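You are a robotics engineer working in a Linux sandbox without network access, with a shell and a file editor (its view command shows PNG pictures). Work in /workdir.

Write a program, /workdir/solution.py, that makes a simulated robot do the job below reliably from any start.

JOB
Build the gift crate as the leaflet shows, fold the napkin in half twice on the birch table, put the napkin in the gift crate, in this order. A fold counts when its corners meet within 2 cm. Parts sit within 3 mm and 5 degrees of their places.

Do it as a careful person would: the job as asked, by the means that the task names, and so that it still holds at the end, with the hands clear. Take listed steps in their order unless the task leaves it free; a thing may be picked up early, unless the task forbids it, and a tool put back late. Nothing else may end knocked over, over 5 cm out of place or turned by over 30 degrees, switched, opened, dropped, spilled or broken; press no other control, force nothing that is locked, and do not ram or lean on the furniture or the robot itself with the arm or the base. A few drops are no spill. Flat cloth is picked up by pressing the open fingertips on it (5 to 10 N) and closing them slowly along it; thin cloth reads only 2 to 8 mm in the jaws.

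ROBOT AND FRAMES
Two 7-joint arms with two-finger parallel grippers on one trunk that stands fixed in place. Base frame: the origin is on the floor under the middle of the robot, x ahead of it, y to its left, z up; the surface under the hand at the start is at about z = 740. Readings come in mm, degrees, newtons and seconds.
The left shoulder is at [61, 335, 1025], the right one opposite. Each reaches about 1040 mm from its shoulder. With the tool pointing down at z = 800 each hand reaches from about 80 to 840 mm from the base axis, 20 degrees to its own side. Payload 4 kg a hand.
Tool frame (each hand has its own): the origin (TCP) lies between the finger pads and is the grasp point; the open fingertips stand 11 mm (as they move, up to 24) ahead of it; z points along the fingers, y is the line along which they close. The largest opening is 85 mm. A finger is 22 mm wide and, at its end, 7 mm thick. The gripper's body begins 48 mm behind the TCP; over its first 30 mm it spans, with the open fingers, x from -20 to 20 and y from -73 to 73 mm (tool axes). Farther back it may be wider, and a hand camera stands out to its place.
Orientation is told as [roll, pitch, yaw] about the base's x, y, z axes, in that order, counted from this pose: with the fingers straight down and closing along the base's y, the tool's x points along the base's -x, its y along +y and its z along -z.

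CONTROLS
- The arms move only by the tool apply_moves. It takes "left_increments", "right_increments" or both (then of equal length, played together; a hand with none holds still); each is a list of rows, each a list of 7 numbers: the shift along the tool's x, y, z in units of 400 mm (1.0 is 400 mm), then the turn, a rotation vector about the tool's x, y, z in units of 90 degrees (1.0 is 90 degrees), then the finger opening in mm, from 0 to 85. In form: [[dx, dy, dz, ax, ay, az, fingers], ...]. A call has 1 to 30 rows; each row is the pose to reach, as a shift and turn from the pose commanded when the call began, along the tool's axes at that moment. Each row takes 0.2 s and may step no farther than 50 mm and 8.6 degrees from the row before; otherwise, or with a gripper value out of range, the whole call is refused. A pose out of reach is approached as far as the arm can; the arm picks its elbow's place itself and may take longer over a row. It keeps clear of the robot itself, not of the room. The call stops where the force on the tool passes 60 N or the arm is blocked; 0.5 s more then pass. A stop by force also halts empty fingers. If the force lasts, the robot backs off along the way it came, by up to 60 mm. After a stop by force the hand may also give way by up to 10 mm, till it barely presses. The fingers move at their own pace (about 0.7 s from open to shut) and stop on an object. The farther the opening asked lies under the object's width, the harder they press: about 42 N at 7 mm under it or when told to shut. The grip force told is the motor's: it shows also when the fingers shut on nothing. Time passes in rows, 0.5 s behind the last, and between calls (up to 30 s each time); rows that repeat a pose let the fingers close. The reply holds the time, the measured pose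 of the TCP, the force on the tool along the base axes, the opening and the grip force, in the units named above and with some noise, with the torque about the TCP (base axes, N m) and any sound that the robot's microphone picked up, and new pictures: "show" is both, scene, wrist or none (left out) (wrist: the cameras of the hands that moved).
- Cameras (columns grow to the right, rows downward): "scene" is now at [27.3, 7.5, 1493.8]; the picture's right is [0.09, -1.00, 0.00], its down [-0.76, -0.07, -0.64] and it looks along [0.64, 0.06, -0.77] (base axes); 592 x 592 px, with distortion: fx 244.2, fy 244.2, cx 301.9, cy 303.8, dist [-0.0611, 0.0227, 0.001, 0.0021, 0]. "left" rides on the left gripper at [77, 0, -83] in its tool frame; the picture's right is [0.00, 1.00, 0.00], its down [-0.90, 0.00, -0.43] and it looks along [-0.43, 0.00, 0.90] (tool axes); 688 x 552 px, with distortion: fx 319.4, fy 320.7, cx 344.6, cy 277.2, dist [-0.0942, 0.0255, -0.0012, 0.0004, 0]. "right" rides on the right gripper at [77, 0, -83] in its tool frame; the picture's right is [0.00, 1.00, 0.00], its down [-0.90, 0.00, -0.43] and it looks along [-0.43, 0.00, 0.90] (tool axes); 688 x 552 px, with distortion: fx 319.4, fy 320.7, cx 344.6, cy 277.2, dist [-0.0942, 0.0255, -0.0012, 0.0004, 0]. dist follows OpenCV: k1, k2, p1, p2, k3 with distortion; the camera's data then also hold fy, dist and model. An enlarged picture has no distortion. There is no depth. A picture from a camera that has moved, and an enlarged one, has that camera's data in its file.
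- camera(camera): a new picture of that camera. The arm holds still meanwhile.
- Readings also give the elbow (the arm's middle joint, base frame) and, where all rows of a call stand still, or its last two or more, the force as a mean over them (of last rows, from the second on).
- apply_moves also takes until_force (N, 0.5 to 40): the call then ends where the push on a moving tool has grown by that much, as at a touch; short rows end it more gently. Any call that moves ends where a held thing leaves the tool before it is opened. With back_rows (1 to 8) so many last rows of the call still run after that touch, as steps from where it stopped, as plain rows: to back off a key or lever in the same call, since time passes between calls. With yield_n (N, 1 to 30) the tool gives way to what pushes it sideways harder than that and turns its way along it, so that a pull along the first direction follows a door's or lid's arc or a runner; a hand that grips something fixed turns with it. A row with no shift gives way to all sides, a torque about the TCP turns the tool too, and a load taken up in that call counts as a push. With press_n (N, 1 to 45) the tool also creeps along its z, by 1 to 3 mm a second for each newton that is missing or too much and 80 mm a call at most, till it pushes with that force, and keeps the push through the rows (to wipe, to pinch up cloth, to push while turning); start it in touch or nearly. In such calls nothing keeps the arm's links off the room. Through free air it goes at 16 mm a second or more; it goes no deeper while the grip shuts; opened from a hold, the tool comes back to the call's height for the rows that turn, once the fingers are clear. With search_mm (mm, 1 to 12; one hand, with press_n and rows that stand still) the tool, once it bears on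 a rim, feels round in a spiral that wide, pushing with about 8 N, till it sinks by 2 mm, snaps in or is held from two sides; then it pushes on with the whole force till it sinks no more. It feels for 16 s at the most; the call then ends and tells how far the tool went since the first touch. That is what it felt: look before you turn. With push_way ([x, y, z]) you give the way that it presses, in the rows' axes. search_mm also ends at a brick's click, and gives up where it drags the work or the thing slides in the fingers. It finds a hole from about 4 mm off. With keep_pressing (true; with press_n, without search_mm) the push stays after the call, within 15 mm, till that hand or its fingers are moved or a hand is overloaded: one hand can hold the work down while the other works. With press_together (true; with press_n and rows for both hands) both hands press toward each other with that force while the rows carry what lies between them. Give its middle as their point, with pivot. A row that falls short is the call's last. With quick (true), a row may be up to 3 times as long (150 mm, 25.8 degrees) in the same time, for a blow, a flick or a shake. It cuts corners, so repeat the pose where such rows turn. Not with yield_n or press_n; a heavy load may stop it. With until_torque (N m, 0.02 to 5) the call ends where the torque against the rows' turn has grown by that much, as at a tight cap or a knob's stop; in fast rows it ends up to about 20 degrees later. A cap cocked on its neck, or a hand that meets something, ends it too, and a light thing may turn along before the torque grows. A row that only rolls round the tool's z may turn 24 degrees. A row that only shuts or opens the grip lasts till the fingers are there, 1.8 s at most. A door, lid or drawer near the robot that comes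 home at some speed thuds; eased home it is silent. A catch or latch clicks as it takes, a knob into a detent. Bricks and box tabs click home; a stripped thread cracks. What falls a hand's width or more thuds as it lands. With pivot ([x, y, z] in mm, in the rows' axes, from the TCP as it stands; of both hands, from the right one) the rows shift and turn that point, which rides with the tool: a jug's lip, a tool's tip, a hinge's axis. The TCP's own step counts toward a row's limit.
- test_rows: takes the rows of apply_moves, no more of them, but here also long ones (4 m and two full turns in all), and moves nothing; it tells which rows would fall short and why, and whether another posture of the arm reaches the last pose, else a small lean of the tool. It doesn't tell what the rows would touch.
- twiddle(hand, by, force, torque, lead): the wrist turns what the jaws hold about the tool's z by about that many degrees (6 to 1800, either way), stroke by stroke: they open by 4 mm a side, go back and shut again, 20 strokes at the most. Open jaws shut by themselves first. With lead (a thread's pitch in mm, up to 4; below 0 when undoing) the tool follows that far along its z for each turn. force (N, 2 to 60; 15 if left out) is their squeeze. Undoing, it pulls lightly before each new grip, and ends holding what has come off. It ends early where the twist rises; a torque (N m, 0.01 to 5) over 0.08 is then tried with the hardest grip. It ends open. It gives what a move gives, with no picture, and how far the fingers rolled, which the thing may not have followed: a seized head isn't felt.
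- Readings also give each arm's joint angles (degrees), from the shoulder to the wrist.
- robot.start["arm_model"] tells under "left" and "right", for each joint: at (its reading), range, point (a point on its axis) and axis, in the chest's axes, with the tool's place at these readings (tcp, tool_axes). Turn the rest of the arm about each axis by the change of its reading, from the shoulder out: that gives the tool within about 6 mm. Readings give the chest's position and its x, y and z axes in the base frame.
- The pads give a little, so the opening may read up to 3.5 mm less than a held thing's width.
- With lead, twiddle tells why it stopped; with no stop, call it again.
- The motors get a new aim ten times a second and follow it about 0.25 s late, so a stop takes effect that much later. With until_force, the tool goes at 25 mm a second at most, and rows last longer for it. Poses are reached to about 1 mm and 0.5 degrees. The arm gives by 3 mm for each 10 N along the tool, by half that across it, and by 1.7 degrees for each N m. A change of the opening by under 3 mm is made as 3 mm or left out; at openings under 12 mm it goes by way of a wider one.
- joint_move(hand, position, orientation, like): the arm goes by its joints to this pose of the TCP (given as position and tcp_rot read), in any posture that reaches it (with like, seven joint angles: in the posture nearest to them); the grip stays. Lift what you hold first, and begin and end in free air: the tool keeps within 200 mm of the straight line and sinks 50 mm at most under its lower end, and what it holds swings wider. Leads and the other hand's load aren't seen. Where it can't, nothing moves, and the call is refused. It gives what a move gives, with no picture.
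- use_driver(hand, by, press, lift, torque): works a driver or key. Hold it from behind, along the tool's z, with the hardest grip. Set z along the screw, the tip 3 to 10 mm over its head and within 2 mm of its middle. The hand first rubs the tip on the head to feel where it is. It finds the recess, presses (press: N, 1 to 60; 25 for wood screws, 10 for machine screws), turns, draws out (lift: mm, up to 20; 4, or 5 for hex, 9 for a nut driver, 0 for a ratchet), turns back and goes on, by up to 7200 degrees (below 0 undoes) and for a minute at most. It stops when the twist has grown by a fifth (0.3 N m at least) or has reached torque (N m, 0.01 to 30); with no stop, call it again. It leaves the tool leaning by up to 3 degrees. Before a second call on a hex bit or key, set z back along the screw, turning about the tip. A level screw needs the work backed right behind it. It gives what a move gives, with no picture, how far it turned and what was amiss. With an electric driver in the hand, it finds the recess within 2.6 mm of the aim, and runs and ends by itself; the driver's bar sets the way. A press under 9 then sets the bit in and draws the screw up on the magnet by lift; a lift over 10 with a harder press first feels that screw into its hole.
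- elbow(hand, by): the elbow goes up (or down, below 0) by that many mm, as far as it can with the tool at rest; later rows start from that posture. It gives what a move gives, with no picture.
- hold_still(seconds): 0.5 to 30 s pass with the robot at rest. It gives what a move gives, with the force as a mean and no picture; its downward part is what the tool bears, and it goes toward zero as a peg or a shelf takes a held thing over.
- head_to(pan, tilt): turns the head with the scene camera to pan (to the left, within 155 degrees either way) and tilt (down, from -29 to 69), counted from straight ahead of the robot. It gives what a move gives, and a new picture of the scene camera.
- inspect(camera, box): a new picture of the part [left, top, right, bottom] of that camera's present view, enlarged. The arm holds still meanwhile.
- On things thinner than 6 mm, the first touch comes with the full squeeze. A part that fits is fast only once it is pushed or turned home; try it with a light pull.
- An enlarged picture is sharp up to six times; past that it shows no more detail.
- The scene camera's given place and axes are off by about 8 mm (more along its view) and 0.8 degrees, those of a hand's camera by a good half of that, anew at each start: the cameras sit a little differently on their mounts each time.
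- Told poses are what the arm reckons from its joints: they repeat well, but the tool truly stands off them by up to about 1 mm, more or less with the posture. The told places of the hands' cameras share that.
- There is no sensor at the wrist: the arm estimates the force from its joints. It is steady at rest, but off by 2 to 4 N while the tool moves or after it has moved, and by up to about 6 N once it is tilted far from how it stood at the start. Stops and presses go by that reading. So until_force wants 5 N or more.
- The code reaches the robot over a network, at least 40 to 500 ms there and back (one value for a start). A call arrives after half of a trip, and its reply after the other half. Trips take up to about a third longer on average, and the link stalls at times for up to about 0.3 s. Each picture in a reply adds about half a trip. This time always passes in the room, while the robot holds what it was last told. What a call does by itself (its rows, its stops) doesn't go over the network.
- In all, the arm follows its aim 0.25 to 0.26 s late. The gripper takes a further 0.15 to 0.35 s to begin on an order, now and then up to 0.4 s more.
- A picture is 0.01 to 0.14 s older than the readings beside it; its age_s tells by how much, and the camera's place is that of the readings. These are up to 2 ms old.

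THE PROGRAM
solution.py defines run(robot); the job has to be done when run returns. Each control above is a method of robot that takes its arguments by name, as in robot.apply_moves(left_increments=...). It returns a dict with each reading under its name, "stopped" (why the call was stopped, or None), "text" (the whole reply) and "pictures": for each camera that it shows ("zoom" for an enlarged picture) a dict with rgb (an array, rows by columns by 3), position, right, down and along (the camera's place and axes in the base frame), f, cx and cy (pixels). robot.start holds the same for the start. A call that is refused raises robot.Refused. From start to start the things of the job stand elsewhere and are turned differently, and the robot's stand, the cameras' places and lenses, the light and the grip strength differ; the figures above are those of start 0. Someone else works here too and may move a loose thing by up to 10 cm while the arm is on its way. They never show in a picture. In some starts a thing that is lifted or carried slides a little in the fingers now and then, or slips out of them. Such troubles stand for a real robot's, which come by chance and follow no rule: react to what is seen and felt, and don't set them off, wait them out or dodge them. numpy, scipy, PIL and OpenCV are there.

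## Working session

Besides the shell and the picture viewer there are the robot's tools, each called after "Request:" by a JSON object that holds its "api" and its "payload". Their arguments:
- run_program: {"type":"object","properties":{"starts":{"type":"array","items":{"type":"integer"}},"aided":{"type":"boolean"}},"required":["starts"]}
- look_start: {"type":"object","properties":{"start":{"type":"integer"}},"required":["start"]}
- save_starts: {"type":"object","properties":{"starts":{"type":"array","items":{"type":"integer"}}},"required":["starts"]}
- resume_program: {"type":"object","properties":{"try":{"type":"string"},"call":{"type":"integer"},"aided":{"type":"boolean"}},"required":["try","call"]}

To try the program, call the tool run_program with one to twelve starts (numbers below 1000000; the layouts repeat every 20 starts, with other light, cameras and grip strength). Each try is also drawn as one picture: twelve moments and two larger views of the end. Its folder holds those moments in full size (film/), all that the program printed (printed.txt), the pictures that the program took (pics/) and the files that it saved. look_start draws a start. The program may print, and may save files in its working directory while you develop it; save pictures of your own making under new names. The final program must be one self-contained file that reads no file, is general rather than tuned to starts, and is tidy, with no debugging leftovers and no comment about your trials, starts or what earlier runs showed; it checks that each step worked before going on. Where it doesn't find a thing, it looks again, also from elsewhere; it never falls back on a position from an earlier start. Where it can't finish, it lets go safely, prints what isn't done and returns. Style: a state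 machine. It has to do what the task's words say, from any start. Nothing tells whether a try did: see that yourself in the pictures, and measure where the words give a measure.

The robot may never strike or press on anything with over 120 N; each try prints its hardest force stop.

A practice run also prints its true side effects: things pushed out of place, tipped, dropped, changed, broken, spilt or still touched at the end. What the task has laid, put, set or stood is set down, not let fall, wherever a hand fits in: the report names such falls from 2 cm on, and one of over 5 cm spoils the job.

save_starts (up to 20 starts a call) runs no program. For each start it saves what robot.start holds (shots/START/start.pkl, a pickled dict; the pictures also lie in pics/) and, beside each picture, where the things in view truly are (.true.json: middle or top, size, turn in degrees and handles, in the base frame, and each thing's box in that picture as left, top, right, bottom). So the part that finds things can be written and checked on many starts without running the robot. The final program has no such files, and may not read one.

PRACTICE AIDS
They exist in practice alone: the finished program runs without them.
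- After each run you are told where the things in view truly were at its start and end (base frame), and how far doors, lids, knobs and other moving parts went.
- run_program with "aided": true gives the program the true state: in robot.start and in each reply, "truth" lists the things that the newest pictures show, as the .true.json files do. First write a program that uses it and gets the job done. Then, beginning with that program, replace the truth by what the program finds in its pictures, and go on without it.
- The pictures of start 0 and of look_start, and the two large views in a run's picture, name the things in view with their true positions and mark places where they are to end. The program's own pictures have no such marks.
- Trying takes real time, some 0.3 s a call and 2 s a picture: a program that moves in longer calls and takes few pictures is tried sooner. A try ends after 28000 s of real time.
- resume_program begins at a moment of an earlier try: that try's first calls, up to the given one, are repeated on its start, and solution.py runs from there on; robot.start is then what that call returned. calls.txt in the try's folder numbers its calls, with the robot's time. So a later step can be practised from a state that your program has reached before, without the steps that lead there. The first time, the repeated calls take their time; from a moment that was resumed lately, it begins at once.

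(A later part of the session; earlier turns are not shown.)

Request:
{"api": "resume_program", "payload": {"try": "113_start228", "call": 501, "aided": true}}

```text
start 228: the program ran to its end; ended at 766 s after 31 calls; force stops 0; side effects: none; picture: runs/129_start228/film.png
truly, at the start (base frame, mm): gift crate middle [404.0, -46.0, 770.0], turned -92.0 degrees; purple slat middle [237.0, -272.0, 752.0], turned 94.0 degrees; purple slat middle [284.0, -320.0, 752.0], turned -90.0 degrees; orange slat middle [461.0, -318.0, 752.0], turned -90.0 degrees; orange slat middle [497.0, -320.0, 752.0], turned -90.0 degrees; purple slat middle [319.0, -322.0, 752.0], turned -90.0 degrees; purple slat middle [355.0, -318.0, 752.0], turned -90.0 degrees; orange slat middle [532.0, -322.0, 752.0], turned -90.0 degrees; orange slat middle [707.0, -320.0, 744.0], turned -62.0 degrees; purple slat middle [390.0, -320.0, 752.0], turned -90.0 degrees; purple slat middle [426.0, -322.0, 752.0], turned -90.0 degrees; napkin middle [657.0, 411.0, 759.0], its own corners [[565.0, 490.0, 745.0], [593.0, 310.0, 756.0], [746.0, 329.0, 745.0], [724.0, 509.0, 745.0]], 30% lying open; birch table top [498.0, 100.0, 740.0], turned -90.0 degrees; gift crate top [404.0, -46.0, 751.0], turned -92.0 degrees; crate leaflet middle [666.0, 60.0, 873.0], turned -91.0 degrees; slat board middle [408.0, -320.0, 744.0], turned -90.0 degrees
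truly, at the end (base frame, mm): gift crate middle [405.0, -46.0, 770.0], turned -93.0 degrees; purple slat middle [301.0, -41.0, 791.0], turned 87.0 degrees; purple slat middle [508.0, -51.0, 791.0], turned -93.0 degrees; orange slat middle [410.0, 58.0, 764.0], turned 177.0 degrees; orange slat middle [401.0, -150.0, 764.0], turned 177.0 degrees; purple slat middle [509.0, -50.0, 773.0], turned -92.0 degrees; purple slat middle [301.0, -41.0, 773.0], turned -93.0 degrees; orange slat middle [409.0, 59.0, 782.0], turned 177.0 degrees; orange slat middle [400.0, -149.0, 782.0], turned 177.0 degrees; purple slat middle [509.0, -51.0, 755.0], turned -93.0 degrees; purple slat middle [300.0, -40.0, 755.0], turned -93.0 degrees; napkin middle [411.0, -59.0, 762.0], its own corners [[345.0, -6.0, 752.0], [368.0, 13.0, 752.0], [364.0, 29.0, 785.0], [350.0, -34.0, 752.0]], 21% lying open; birch table top [498.0, 100.0, 740.0], turned -90.0 degrees; gift crate top [405.0, -46.0, 751.0], turned -93.0 degrees; crate leaflet middle [666.0, 60.0, 873.0], turned -91.0 degrees; slat board middle [408.0, -320.0, 744.0], turned -90.0 degrees
```

```bash
cd /workdir; python3 dev/uv.py 128,129 hang down; grep -h -E "^hang|^down" runs/12[89]*/log.txt
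```

```text
start228 VAR {LAY: ((110, 170), (70, 140), (38, 105), (0, 62), (-31, 30), (-43, 8))}
   plo 7.6 2,2,1 | 8,9,1 | -9,10,5  =17
   han 0,5,4 | 12,9,6 | 23,5,26  =35
   dow 0,4,1 | 6,-1,3 | -8,1,6  =14
   IN 0,5,1 | 6,-1,3 | -8,1,6  =14
   END 0,5,1 | 6,-1,3 | -8,1,6  =14
start228 VAR {LAY: ((140, 170, 45), (70, 135, 45), (35, 100, 45), (0, 62, 35), (-31, 30, 15), (-43, 8, 0))}
   plo 8.4 2,1,1 | 9,8,1 | -3,9,5  =13
   han 2,2,3 | 13,3,1 | 21,6,23  =32
   dow 29,5,0 | 49,-18,0 | 59,-14,41  =73
   IN 28,6,0 | 48,-16,0 | 63,-12,33  =72
   END 28,6,0 | 48,-16,0 | 63,-12,33  =72
hang 7.6 T[[322, 454, 791], [318, 466, 793], [322, 477, 813], [327, 454, 787]] d03=6 d12=23 all=35
down 7.6 T[[336, 31, 753], [341, 37, 755], [339, 23, 758], [340, 31, 752]] d03=4 d12=14 all=14
hang 8.0 T[[324, 454, 792], [323, 465, 790], [320, 473, 812], [326, 452, 789]] d03=4 d12=24 all=32
down 8.0 T[[346, -7, 752], [370, 12, 752], [366, 22, 793], [350, -36, 752]] d03=29 d12=42 all=73
```

```bash
cd /workdir; wc -l src/*.py; cat src/g_fold.py
```

```text
  366 src/a_core.py
  268 src/b_slats.py
  221 src/c_crate.py
  150 src/d_cloth.py
  395 src/f_build.py
  441 src/g_fold.py
  123 src/z_run.py
 1964 total


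# ---------------------------------------------------------------- folding the napkin

LEAST_PINCH = 1.2       # the jaws read at least this much with cloth between them
SPREAD_SIDE = 284.0     # the square to whose corners the fingertips draw the napkin

PINCH_OPENING, PINCH_PRESS = 33.0, 7.0
GRIP_BACK, HALF_INSET, SHORT, NEARER, Q_BACK, QUARTER_INSET, END = 86, 30, 32, 2, 76, 43, 43
SKEW = (1, 4.5)
LAY = ((150, 130), (96, 80), (0, 55), (-31, 36), (-43, 8))
PATS = [(1, 8)]
FOUR_LAYERS = (2.65, 6.0)
HALF_PRESS, QUARTER_PRESS = (2, 7), (3, 7)


def gap_between(first, second):
    """The least room between two hands at these poses."""
    a, b = (position + HAND_BALLS[:, :3] @ axes.T for position, axes in (first, second))
    return float((np.linalg.norm(a[:, None] - b, axis=-1) - HAND_BALLS[:, 3] - HAND_BALLS[:, 3:]).min())


class Carry:
    """Both hands with cloth between their fingertips.

    A stop is their middle, then the yaw of the line from the right one to the left, and their span.
    """

    def __init__(self, left, right):
        self.hands = (left, right)
        self.stop = np.hstack([(left.tip + right.tip) / 2, yaw_of(left.tip - right.tip), dist(left.tip[:2], right.tip[:2])])
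        self.own_axes = [turn(UP, -self.yaw) @ hand.axes for hand in self.hands]

    @property
    def middle(self):
        return self.stop[:3]

    @property
    def yaw(self):
        return self.stop[3]

    @property
    def span(self):
        return self.stop[4]

    def poses(self, stop):
        yaw, span = stop[3:]
        return [hand.within_reach(stop[:3] + heading(yaw) * hand.sign * span / 2, turn(UP, yaw) @ axes)
                for hand, axes in zip(self.hands, self.own_axes)]

    def go(self, *stops, step=12.0):
        """Through the stops; what a stop leaves out stays as it was."""
        poses = []
        for middle, *rest in stops:
            stop = np.array([*middle, *rest, *self.stop[3 + len(rest):]])
            count = int(max(dist(stop[:3], self.middle) / 45, abs(stop[3] - self.yaw) / 10)) + 1
            poses += [self.poses(between) for between in np.linspace(self.stop, stop, count + 1)[1:]]
            self.stop = stop
        go_together(self.hands, poses, step)
        dbg('carried', self.stop.round(), [h.width for h in self.hands], tc(self.hands[0].robot) if self.stop[2] > 800 else '')
        if min(hand.width for hand in self.hands) < LEAST_PINCH / 2:
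            raise Interrupted("the napkin has left the fingers")


class Folder:
    """The states that fold the napkin and lay it in the crate. Each returns the state that follows."""

    def __init__(self, work):
        self.work, self.left, self.right = work, work.left, work.right
        self.hands = (self.left, self.right)
        self.near_edge = self.left_edge = None      # the table's
        self.lane = self.fold_lane = None           # the y at which the napkin is spread, and laid once folded
        self.tray = self.bundle = self.carry = None
        self.half = self.left_end = self.quarter = self.off_middle = None

    # -- seeing

    def over_table(self, x, y, height):
        return np.array([x, y, self.work.table_z + height])

    def from_edge(self, ahead, y, height):
        return self.over_table(self.near_edge + ahead, y, height)

    def travel(self, hand, pose, opening=None):
        self.work.travel(hand, pose, self.work.table_z + CARRY_HEIGHT, opening)

    def park_right(self):
        self.travel(self.right, (self.over_table(400, self.work.crate.middle[1] - 330, 320), tool_axes(-90)), 60)

    def look_at(self, point, yaw, distance):
        self.travel(self.left, self.left.within_reach(point, tool_axes(yaw), distance), 85)
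        return self.left.look()

    def cloth_in(self, view, height=2.0):
        work = self.work
        grid = Grid((self.near_edge - 30, work.crate.middle[1]), (self.near_edge + 600, self.left_edge + 30),
                    work.table_z + height, 1.0)
        return Cloth(view, grid, ~work.crate.covers(grid.points) & (work.stand.gap_to(grid.points) > 0))

    def survey(self, point, distance, height=2.0):
        """The napkin as the left hand sees it from above a place."""
        self.park_right()
        cloth = self.cloth_in(self.look_at(point - [0, 30, 0], 90, distance), height)
        dbg('survey', round(cloth.area), cloth.count, cloth.fields.shape[:2], cloth.middle.round(), round(cloth.yaw), round(cloth.size(cloth.ahead)), round(cloth.size(cloth.aside)), tl())
        return cloth

    # -- handling

    def on_table(self, hand, point, yaw, opening):
        """The pose with both open fingertips on the table; the hand leans if the arm needs it."""
        for lean in sorted(range(-30, 31, 2), key=abs):
            axes = tool_axes(yaw, lean)
            pose = (at_height(point, self.work.table_z) - axes[:, 2] * fingertip_reach(opening), axes)
            if hand.reaches(*pose):
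                return pose
        raise Trouble("the napkin is out of reach")

    def hover(self, poses, opening):
        """Brings the hands over their poses, each from its own side."""
        room = max(0.0, 300 - (poses[0][0][1] - poses[1][0][1])) / 2
        dbg('hands gap', gap_between(*poses))
        for hand, (position, axes) in zip(self.hands, poses):
            beside = at_height(position, self.work.table_z + CARRY_HEIGHT) + [0, hand.sign * room, 0]
            self.travel(hand, hand.within_reach(beside, axes, 0), opening)
        go_together(self.hands, [[raised(pose, 60) for pose in poses]], 25)

    def touch_down(self, poses, height):
        go_together(self.hands, [[raised(pose, height) for pose in poses]], 20)
        for hand, pose in zip(self.hands, poses):
            hand.settle(*raised(pose, height))
            hand.feel(*raised(pose, -8), 5)

    def pinch(self, cloth, points):
        """Presses the open fingertips on the cloth and shuts them along it in stages. Tells whether both hold it."""
        yaw = yaw_of(points[0] - points[1])
        dbg('pinch at', np.round(points, 1)[:, :2].tolist())
        poses = [self.on_table(hand, point, yaw + own, PINCH_OPENING)
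                 for hand, point, own in zip(self.hands, points, (0, -180))]
        self.hover(poses, PINCH_OPENING)
        if not cloth.still_shows_in(self.left.look()):
            self.withdraw()
            return False
        self.touch_down(poses, 14)
        widths = [*np.linspace(PINCH_OPENING, 20, 6), 20, 20, 20, *np.linspace(20, 12, 6)[1:], *[12] * 4, *[0] * 5]
        rows = [[0.0] * 6 + [float(width)] for width in widths]
        reply = self.work.robot.apply_moves(left_increments=rows, right_increments=rows, press_n=PINCH_PRESS)
        for hand in self.hands:
            hand.note(reply)
            hand.opening = 0.0
        dbg('pinch', [h.width for h in self.hands], tc(self.work.robot))
        self.carry = Carry(*self.hands)
        if min(hand.width for hand in self.hands) < LEAST_PINCH:
            self.let_go()
            return False
        return True

    def shove_up(self, cloth, edge, outward, yaw, inset, thickness, press, widths_ok):
        """With one fingertip on the cloth, the other shoves its edge up against it. Tells whether four layers are held.

        The hand rolls as the fingers near each other, so that the outer one keeps to the table.
        """
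        left, opening = self.left, inset + 10.0
        level = self.on_table(left, edge, nearest_turn(yaw_of(outward) + 90, yaw, 180), opening)[1]
        inner = at_height(edge - outward * inset, self.work.table_z + thickness)

        def pose_at(width):
            roll = turn(np.cross(UP, outward), np.degrees(np.arcsin(thickness / (width + 7))))
            return inner + roll @ (outward * width / 2 - level[:, 2] * fingertip_reach(width)), roll @ level

        start = pose_at(opening)
        self.travel(left, raised(start, 60), opening)
        if not cloth.still_shows_in(left.look()):
            return False
        left.go(raised(start, 18), step=15)
        left.settle(*raised(start, 18))
        left.feel(*raised(start, -8), 5)
        widths = [opening, *np.linspace(opening, 12, int((opening - 12) / 3.2) + 1), *[12] * 3, *[0] * 5]
        rows = []
        for reached, left.opening in zip(widths, widths[1:]):
            position, axes = pose_at(max(reached, 12))
            rows.append(left.row((position + left.position - start[0], axes)))
        left.note(self.work.robot.apply_moves(left_increments=rows, press_n=press))
        dbg('plough', left.width, left.tip.round(1), tc(self.work.robot))
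        if widths_ok[0] < left.width < widths_ok[1]:
            return True
        left.grip(36)
        left.go(raised(left.pose, 40), step=12)
        along = np.cross(UP, outward)
        self.pat([at_height(edge - outward * 9 + along * k, self.work.table_z) for k in (45, 25, -35, -55)],
                 nearest_turn(yaw_of(outward), 135, 180))
        dbg('plough undone', tc(self.work.robot))
        return False

    def pat(self, points, yaw):
        """Presses the open fingertips down at these points; the arm's give makes about 12 N of it."""
        left = self.left
        poses = [left.within_reach(point, tool_axes(yaw), fingertip_reach(PINCH_OPENING)) for point in points]
        self.work.travel(left, raised(poses[0], 32), min(left.position[2], poses[0][0][2] + 90), PINCH_OPENING)
        for pose in poses:
            left.go(raised(pose, 32))
            left.command([raised(pose, height) for height in (20, 10, 4, *[-1.5] * 5, 8, 20, 32)])

    def withdraw(self):
        """Both hands up, then apart."""
        up = [hand.tip + UP * max(0.0, self.work.table_z + 95 - hand.tip[2]) for hand in self.hands]
        room = np.array([0, max(0.0, 260 - (up[0][1] - up[1][1])) / 2, 0])
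        go_together(self.hands, [[hand.within_reach(tip + room * hand.sign * share, hand.axes)
                                  for hand, tip in zip(self.hands, up)] for share in (0, 1)], 20)

    def let_go(self):
        for hand in self.hands:
            hand.opening = 36.0
        command_all({hand: [hand.pose] * 3 for hand in self.hands})
        self.withdraw()

    def draw_apart(self, starts, ends):
        """Presses the shut fingertips on two points of the cloth and slides them to others."""
        axes = [tool_axes(150), tool_axes(-90)]
        starts, ends = ([hand.within_reach(at_height(point, self.work.table_z), own)
                         for hand, point, own in zip(self.hands, points, axes)] for points in (starts, ends))
        if gap_between(*starts) < 0:
            raise Trouble("the corners lie too close together")
        self.hover(starts, 0)
        self.touch_down(starts, 28)
        ways = [hand.way(start, end) for hand, start, end in zip(self.hands, starts, ends)]
        count = int(max(max(dist(start[0], end[0]) / 12, angle / 5)
                        for start, end, (_, angle) in zip(starts, ends, ways))) + 1
        for shares in np.array_split(np.linspace(0, 1, count + 1)[1:], count // 26 + 1):
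            if command_all({hand: [raised(pose_at(share), hand.tip[2] - self.work.table_z) for share in shares]
                            for hand, (pose_at, _) in zip(self.hands, ways)}, press_n=5):
                raise Interrupted(self.left.stopped)
        dbg('dragged', [h.tip.round() for h in self.hands])
        self.withdraw()

    def spread_corners(self):
        """The corners of the square to which the napkin is drawn, clear of the tray: two near, two far."""
        far = np.array([self.from_edge(318, self.lane + hand.sign * SPREAD_SIDE / 2, 0) for hand in self.hands])
        while self.tray.gap_to(np.linspace(*far, 30)).min() < 24:
            far[:, 0] -= 1
        return far - [SPREAD_SIDE, 0, 0], far

    # -- states: out of the tray

    def get_to_know(self):
        """Sets the left camera right by the crate's pegs, and finds the table's edges."""
        work, left = self.work, self.left
        mark(work.robot, 'built')
        self.park_right()
        left.take_posture(self.over_table(430, 300, 320), 90)
        inside = self.over_table(420, work.crate.middle[1] + 370, 0)
        view = self.look_at(inside, 90, 360)
        view.cast = left.cast = colour_cast(view, inside)
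        dbg('cast', left.cast)
        views = [self.look_at(work.crate.middle + UP * PEG_HEIGHT, yaw, distance)
                 for yaw, distance in ((20, 330), (0, 140), (90, 230), (180, 130), (225, 310))]
        mount, stray = calibrate_on_pegs(views, work.crate)
        dbg('mount L', mount, stray)
        if stray > 1.2:
            left.take_posture(self.over_table(430, 400, 320), 90)
            work.locate_crate(self.right, len(LEAFLET), -90)
            return self.get_to_know
        left.mount = mount
        view.set_mount(mount)
        self.near_edge = inside[0] - table_edge(view, inside, heading(180), 245)
        inside = self.from_edge(170, inside[1] + 200, 0)
        self.left_edge = inside[1] + table_edge(view, inside, heading(90), 230)
        crate_end = work.crate.pegs()[:, 1].max() + 20
        self.lane = max(crate_end + 215, min(self.left_edge - 285, 335))
        self.fold_lane = max(crate_end + 205, 230)
        dbg('edges', self.near_edge, self.left_edge, self.lane)
        self.bundle = self.cloth_in(view, 25).middle
        return self.draw_out

    def draw_out(self):
        """Takes the bundle by a crest of its near edge and draws it out of the tray, toward the robot."""
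        left = self.left
        view = self.look_at(at_height(self.bundle, self.work.table_z + TRAY_HEIGHT), 180, 200)
        cloth = self.cloth_in(view, 22)
        self.tray, fit = find_tray(view, at_height(cloth.middle, self.work.table_z + TRAY_HEIGHT), 25)
        ahead, aside = heading(self.tray.yaw), heading(self.tray.yaw + 90)
        dbg('tray', self.tray.middle, self.tray.yaw, fit, 'cloth', (cloth.middle - self.tray.middle) @ turn(UP, self.tray.yaw), cloth.yaw - self.tray.yaw, cloth.area)
        crest = self.tray.middle - ahead * 68 + aside * 14
        axes = tool_axes(self.tray.yaw + 180)
        pose = left.within_reach(at_height(crest, self.work.table_z + 20), axes)
        self.travel(left, raised(pose, 70), 50)
        left.go(pose, step=12)
        left.opening = 0.0
        left.note(self.work.robot.apply_moves(left_increments=[[0.0] * 6 + [float(w)] for w in (42, 34, 26, 18, 0, 0, 0)]))
        dbg('snatch', left.width)
        tips = [self.over_table(*crest[:2], 45), self.over_table(*(crest - ahead * 70)[:2], 35),
                self.from_edge(40, self.lane, 25), self.from_edge(40, self.lane, 5)]
        left.go(*(left.within_reach(tip, axes) for tip in tips), step=15)
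        left.grip(40)
        left.go(left.within_reach(left.tip + UP * 90, axes), step=18)
        return self.spread_near

    def spread_near(self):
        """Draws the two near corners apart; where room is short, they go over the table's edge."""
        cloth = self.survey(self.from_edge(180, self.lane + 30, 0), 330)
        ends = self.spread_corners()[0]
        overhang = max(0.0, self.near_edge + 22 - ends[0, 0])
        self.draw_apart([cloth.farthest(yaw, 15, cloth.farthest(yaw, 15)[0] + overhang) for yaw in (125, 235)],
                        ends + [overhang, 0, 0])
        return self.spread_far

    def spread_far(self):
        """Draws the two far corners apart and away, which also rolls out what is tucked under at the near ones."""
        cloth = self.survey(self.from_edge(180, self.lane + 30, 0), 330)
        self.draw_apart([cloth.farthest(yaw, 15) for yaw in (45, -45)], self.spread_corners()[1])
        return self.pinch_middle

    # -- states: the folds

    def pinch_middle(self):
        """Pinches the open napkin at both ends of its middle line."""
        cloth = self.survey(self.from_edge(170, self.lane, 0), 300)
        mark(self.work.robot, 'flat')
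        rows, columns = cloth.fields.shape[:2]
        hangs_over = cloth.border(cloth.middle, -cloth.ahead)[0] < self.near_edge + 12
        if columns != 8 or not 8 - hangs_over <= rows <= 8 or cloth.count < 46:
            return self.spread_near
        on_stripe = cloth.fields[-5:-3].mean(0)
        on_stripe = on_stripe[np.isfinite(on_stripe[:, 0])]
        if len(on_stripe) < 6:
            return self.spread_near
        to_hem = -cloth.ahead if hangs_over else cloth.to_hem(cloth.ahead)
        hem_beside, points = cloth.to_hem(cloth.aside), []
        for rough, outward, nearer in zip(on_stripe[[-1, 0]], (cloth.aside, -cloth.aside), SKEW):
            middle = cloth.stripe(cloth.border(rough, outward) - outward * FIELD / 2, cloth.ahead)
            middle = middle + to_hem * STRIPE / 2 - cloth.ahead * nearer
            points.append(cloth.border(middle, outward) - outward * (17 - STRIPE * (hem_beside @ outward > 0)))
        return self.lay_half if self.pinch(cloth, points) else self.pinch_middle

    def lay_half(self):
        """Lifts the napkin, so that it hangs in halves, and draws it over the table's edge onto the top."""
        carry = self.carry
        carry.go((carry.middle + UP * 20, carry.yaw, min(290, carry.span + 15)), (carry.middle + UP * 185,))
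        carry.go((self.from_edge(-15, self.fold_lane, 185), 90), step=18)
        carry.go(*((self.from_edge(ahead, self.fold_lane, height),)
                   for ahead, height in ((-15, 60), (25, 25), (120, 14), (262, 6))))
        self.let_go()
        dbg('FOLDED 1')
        return self.pinch_half

    def pinch_half(self):
        """Takes both layers of the half at the middle of its right end."""
        cloth = self.survey(self.from_edge(190, self.fold_lane, 0), 260, 3)
        mark(self.work.robot, 'half')
        if cloth.fields.shape[1] != 8 or cloth.count < 27:
            raise Trouble("the half is untidy")
        ahead, aside = cloth.ahead, cloth.aside
        ends = []
        for outward in (aside, -aside):
            crease = cloth.border(cloth.middle + outward * 120, ahead)
            ends.append(cloth.border(crease - ahead * GRIP_BACK, outward, 8))
            dbg('top length', (crease - cloth.stripe(crease - ahead * 75, ahead)) @ ahead)
        ends[0] = ends[0] + aside * STRIPE * (cloth.to_hem(aside) @ aside > 0)
        recess = (cloth.stripe(ends[1] + aside * 39 - ahead * 12, aside) - ends[1]) @ aside - FIELD - STRIPE / 2
        dbg('ends', ends, 'recess', round(recess, 1))
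        recess = float(np.clip(recess, 0, 7))
        self.half, self.left_end = cloth, ends[0] - aside * recess / 2
        held = self.shove_up(cloth, ends[1], -aside, 180, HALF_INSET + recess, *HALF_PRESS, FOUR_LAYERS)
        return self.lay_quarter if held else self.pinch_half

    def lay_quarter(self):
        """Carries the right end over to the left one, lets go, and strokes out the strip that was pinched."""
        left, ahead, aside = self.left, self.half.ahead, self.half.aside
        start, axes = left.tip, left.axes
        end = self.left_end - aside * SHORT - ahead * NEARER
        arc = [left.within_reach(at_height(start + (end - start) * share, self.work.table_z + height), axes)
               for share, height in ((0.04, 30), (0.25, 90), (0.5, 130), (0.6, 122), (0.8, 75), (0.93, 35), (1, 20))]
        left.go(*arc, step=12)
        dbg('over', left.width, tc(self.work.robot))
        left.grip(36)
        left.go(*(left.within_reach(left.tip + aside * out + UP * up, left.axes)
                  for out, up in ((20, 3), (35, 20), (35, 50))), step=10)
        dbg('QUARTER', tc(self.work.robot))
        return self.smooth_quarter

    def smooth_quarter(self):
        """Pats down the edge that the fingers have bent up, and sets the second crease."""
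        cloth = self.survey(self.left_end - self.half.aside * 45, 200, 5)
        ahead, aside = cloth.ahead, cloth.aside
        for way, inset in PATS:
            edge = cloth.border(cloth.middle, aside * way, 50) - aside * way * inset
            self.pat([at_height(edge + ahead * along, self.work.table_z) for along in (45, 25, -35, -55)], cloth.yaw + 90)
            dbg('patted', way, tc(self.work.robot))
        return self.pinch_quarter

    # -- states: into the crate

    def pinch_quarter(self):
        """Takes all layers of the quarter at the second crease, which is stiff enough to keep it flat in the air."""
        cloth = self.survey(self.left_end - self.half.aside * 45, 200, 5)
        mark(self.work.robot, 'quarter')
        ahead, aside = cloth.ahead, cloth.aside
        corner = cloth.border(cloth.middle - aside * 45, ahead)
        edge = cloth.border(corner - ahead * Q_BACK, -aside, 10)
        self.quarter, self.off_middle = cloth, (edge - cloth.middle) @ ahead
        held = self.shove_up(cloth, edge, -aside, 180, QUARTER_INSET, *QUARTER_PRESS, (2.65, 14))
        return self.lay_in_crate if held else self.pinch_quarter

    def lay_in_crate(self):
        """Draws the hanging quarter over the crate's left wall and sets it down on the floor."""
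        work, left, aside = self.work, self.left, self.quarter.aside

        def over_crate(beside, height, roll=0):
            yaw = nearest_turn(work.crate.yaw, 0, 90)
            tip = work.crate.middle + heading(yaw) * self.off_middle + heading(yaw + 90) * beside + UP * height
            return left.within_reach(tip, turn(heading(yaw), -roll) @ tool_axes(yaw + 180))

        left.go(*(left.within_reach(left.tip + aside * back + UP * up, left.axes)
                  for back, up in ((8, 30), (70, 115), (100, 175))), step=13)
        dbg('hang', left.width, tc(work.robot))
        left.go(over_crate(160, 175), step=20)
        seen, fit = find_crate(left.look(), Grid(work.crate.middle - 260, work.crate.middle + 260, work.crate.middle[2], 2.5),
                               len(LEAFLET), work.crate.yaw)
        dbg('refind', seen.middle - work.crate.middle, seen.yaw - work.crate.yaw, fit)
        if fit > 0.5 and dist(seen.middle, work.crate.middle) > 12:
            work.crate = seen
            left.go(over_crate(160, 175), step=20)
        left.go(*(over_crate(*stop) for stop in LAY), step=12)
        dbg('down', left.width, tc(work.robot))
        left.grip(36)
        left.go(raised(left.pose, 80), step=15)
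        dbg('IN', tc(work.robot), work.crate.middle, work.crate.yaw)
        return self.check_crate

    def check_crate(self):
        crate = self.work.crate
        self.look_at(crate.middle, 90, 200)
        dbg('END', tl())
        corner = crate.middle + heading(nearest_turn(crate.yaw, 0, 90) + 135) * 100
        view = self.look_at(corner, 135, 60)
        self.left.look_closer(view, np.array([corner - [40, 40, 0], corner + [40, 40, 0]]), 0)
        return None

    def recover(self):
        dbg(st(self.left)); dbg(st(self.right))
        for h in self.hands: dbg('int',[l for l in h.reply['text'].split('\n') if 'row' in l]); h.look()
        raise Trouble("stopped")
```

```bash
cd /workdir; cat src/z_run.py; cat dev/mk; cat dev/full; cat dev/cs
```

```text
# ---------------------------------------------------------------- the job

class Work:
    """The hands, and what is known of the table and the things on it."""

    def __init__(self, robot):
        self.robot = robot
        self.left, self.right = Hand(robot, "left"), Hand(robot, "right")
        self.table_z = 740.0
        self.stand = self.crate = None
        self.built = len(LEAFLET)
        self.progress = "nothing is built"
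        self.visits = collections.Counter()

    def note_progress(self, text):
        self.progress = text
        self.visits.clear()
        dbg('==', text, self.right.reply['time_s'])

    def travel(self, hand, pose, lowest, opening=None, balls=HAND_BALLS):
        """To a pose, no lower than given on the way. Goes round the leaflet, and makes wide turns in the open."""
        start, end = ((at_height(p, max(p[2], lowest)), axes) for p, axes in (hand.pose, pose))
        spin = abs(hand.wrist_yaw(end[1]) - hand.wrist_yaw(start[1]))
        stops = [start, end]
        if dist(start[0][:2], end[0][:2]) < 5 and hand.position[2] > pose[0][2] and dist(start[1], end[1]) < 0.1:
            stops = []
        elif self.stand:
            if spin > 60 and min(dist(p[:2], hand.shoulder[:2]) for p in (start[0], end[0])) < 320:
                open_spot = self.stand.in_front(np.array([450.0, end[0][1], max(start[0][2], end[0][2])]))
                stops = [start, (open_spot, start[1]), (open_spot, end[1]), end]
            gaps = [self.stand.gap_to_hand(*way, balls) for way in [start] + hand.path(stops, 15)]
            if min(gaps) < min(20, gaps[0] - 2, gaps[-1] - 2):
                stops[1:1] = [(self.stand.in_front(start[0]), start[1])]
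                stops[-1:-1] = [(self.stand.in_front(end[0]), end[1])]
        hand.go(*stops, pose, opening=opening)

    def measure_crate(self, hand, view, guess, built, reach, pegs=(0, 1, 2, 3)):
        """Takes the crate's pose from its pegs, enlarging them if they are faint. Tells whether they showed."""
        crate, fits = fit_crate([view], guess, built, reach, pegs)
        dbg('crate', crate.middle, round(crate.yaw, 2), fits)
        if np.median(fits) < 0.3 or (len(pegs) == 2 and fits.min() < 0.3):
            zooms = [hand.look_closer(view, np.array([foot, foot + UP * PEG_HEIGHT]), 60)
                     for foot in guess.pegs()[list(pegs)]]
            crate, fits = fit_crate(zooms, guess, built, reach, pegs)
            dbg('crate zoom', crate.middle, round(crate.yaw, 2), fits)
            if np.sort(fits)[len(pegs) // 4] < 0.22:
                return False
        self.crate = crate
        return True

    def locate_crate(self, hand, built, about_yaw, views=()):
        """Measures the crate from above; where it is not as last seen, looks for it. Returns the last picture."""
        stations = itertools.chain(views, STATIONS[1:] + STATIONS[:1])
        guess, reach = self.crate, 4
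        while True:
            if guess:
                yaw = nearest_turn(guess.yaw, about_yaw, 90)
                self.travel(hand, (guess.middle + UP * 180, tool_axes(yaw)), self.table_z + CARRY_HEIGHT,
                            min(hand.opening, SLAT_OPENING))
                view = hand.look()
                if self.measure_crate(hand, view, guess, built, reach):
                    return view
            view = next(stations, None)
            if view is None:
                raise Trouble("the crate was not found")
            if not isinstance(view, View):
                self.travel(hand, (np.array(view) + UP * self.table_z, tool_axes(-90)), self.table_z + CARRY_HEIGHT)
                view = hand.look()
            grid = Grid((200, -500), (720, 280), self.table_z + BASE_HEIGHT, 2.5)
            guess, fit = find_crate(view, grid, built, self.crate.yaw if self.crate else 0.0)
            dbg('find crate', guess.middle, guess.yaw, fit)
            guess, reach = (guess if fit > 0.25 else None), 10

    def reset_arm(self, hand):
        """Lifts a hand clear of everything, and brings its arm into the working posture on its own side."""
        height = self.table_z + 320
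        for z in np.arange(hand.position[2], height, 60.0) + 60:
            hand.command(hand.path([hand.passable(at_height(hand.position, min(z, height)), hand.axes)], 20)[:30])
        hand.take_posture(np.array([440, 380 * hand.sign, height]), 90 * hand.sign)

    def make_ready(self):
        """Brings the left hand out of the way and the right arm into its working posture."""
        self.left.rise(1060)
        self.left.go((np.array([400, 420, 1080.0]), tool_axes(40)))
        self.reset_arm(self.right)
        return Builder(self, Folder(self).get_to_know).get_to_know

    def recover(self):
        return self.make_ready

    def let_go_safely(self):
        """Sets down what the hands hold, opens them and lifts them."""
        holding = [hand for hand in (self.left, self.right) if hand.opening == 0 and hand.width > LEAST_PINCH]
        for hand in holding * 3:
            if not hand.stopped:
                hand.feel(hand.position - UP * np.clip(hand.tip[2] - self.table_z - 4, 0, 120), hand.axes)
        for hand in holding:
            hand.grip(SLAT_OPENING)
        for hand in (self.left, self.right):
            hand.command(hand.path([raised(hand.pose, max(0.0, self.table_z + 130 - hand.position[2]))], 20))


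def run(robot):
    work = Work(robot)
    state = work.make_ready
    try:
        while state:
            work.visits[state.__name__] += 1
            if work.visits[state.__name__] > 8:
                raise Trouble(f"{state.__name__} keeps failing")
            try:
                dbg('-', state.__name__)
                state = state()
            except (Interrupted, robot.Refused) as why:
                dbg('INTERRUPTED', why, st(work.right))
                state = state.__self__.recover
        print("The crate is built and the folded napkin lies in it.")
    except Trouble as trouble:
        dbg('TROUBLE', trouble)
        work.let_go_safely()
        print(f"Not finished: {trouble}; {work.progress}.")
# usage: mk eN [run to restore from]
cd /workdir; cat src/*.py dev/util.py dev/$1.py > solution.py
if [ -n "$2" ]; then python3 - $2 >> solution.py <<'F'
import sys
exec(open('dev/off.py').read())
out={}
for r in sys.argv[1].split(','):
    s=run_start(r); c=tcrate(s); k=tstand(s); L=open(f'runs/{r}/log.txt').read()
    e=re.search(r'edges (.*)',L); t=re.search(r'\ntray \[(.*?)\] (\S+)',L)
    out[r]=dict(mountR=run_mount(r).tolist(),castR=[float(x) for x in re.findall(r'\[([^\]]*)\]',[l for l in L.split('\n') if l.startswith('mount [')][0])[-1].split()] if '\nmount [' in '\n'+L else [0.05,-0.1],crate=(c.middle.tolist(),c.yaw),stand=(k.corner.tolist(),yaw_of(k.axes[:,0])),mount=logvec(r,'mount L').tolist() if 'mount L' in L else None,cast=logvec(r,'cast').tolist() if e else None,
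      edges=[float(x) for x in e.group(1).split()] if e else None,tray=([float(x) for x in t.group(1).split()],float(t.group(2))) if t else None)
print('SAVED=',list(out.values()))
F
fi
python3 -c "import solution"
# usage: full "ORDER=..; VARS=.." ; full program, module constants overridden by layout
cd /workdir; (cat dev/layouts.py; cat <<'F'
_run=run
def run(robot):
    c=thing(robot.start,'gift crate') or thing(robot.camera(camera='scene'),'gift crate')
    k=min(LAYOUTS,key=lambda s:dist(LAYOUTS[s]['crate'][0][:2],c['centre'][:2]))
    V=VARS[(ORDER.index(k) if k in ORDER else 0)%len(VARS)]; globals().update(V); dbg('VAR',k,V)
    _run(robot)
F
echo "$1") > dev/evar.py; bash dev/mk evar
# compact cloth summary: cs run#
cd /workdir; python3 dev/uv.py $1 QUARTER survey $2 | awk '/^start/{printf "\n%s %s", substr($0,6,4), substr($0,index($0,"{"),60); last=""; next} {sub(/^ +/,""); gsub(/ \| /,"|"); if ($1=="sur") {if ($2=="half") last=$3" "$4; next}; if ($1=="plo" && $3=="half") {if ($2!="undone") printf "\n    H%s(%s)", $2,last;} else if ($1=="plo") {if ($2!="undone") printf "\n    Q%s %s", $2, $3} else if ($1=="pat") printf "  p %s %s", $2,$3; else if ($1=="QUA") printf "  F %s", $2; else if ($1=="END") printf "  E %s %s", $2,$3; else if ($1!="IN") printf " [%s]", substr($0,1,70)}'; echo
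```

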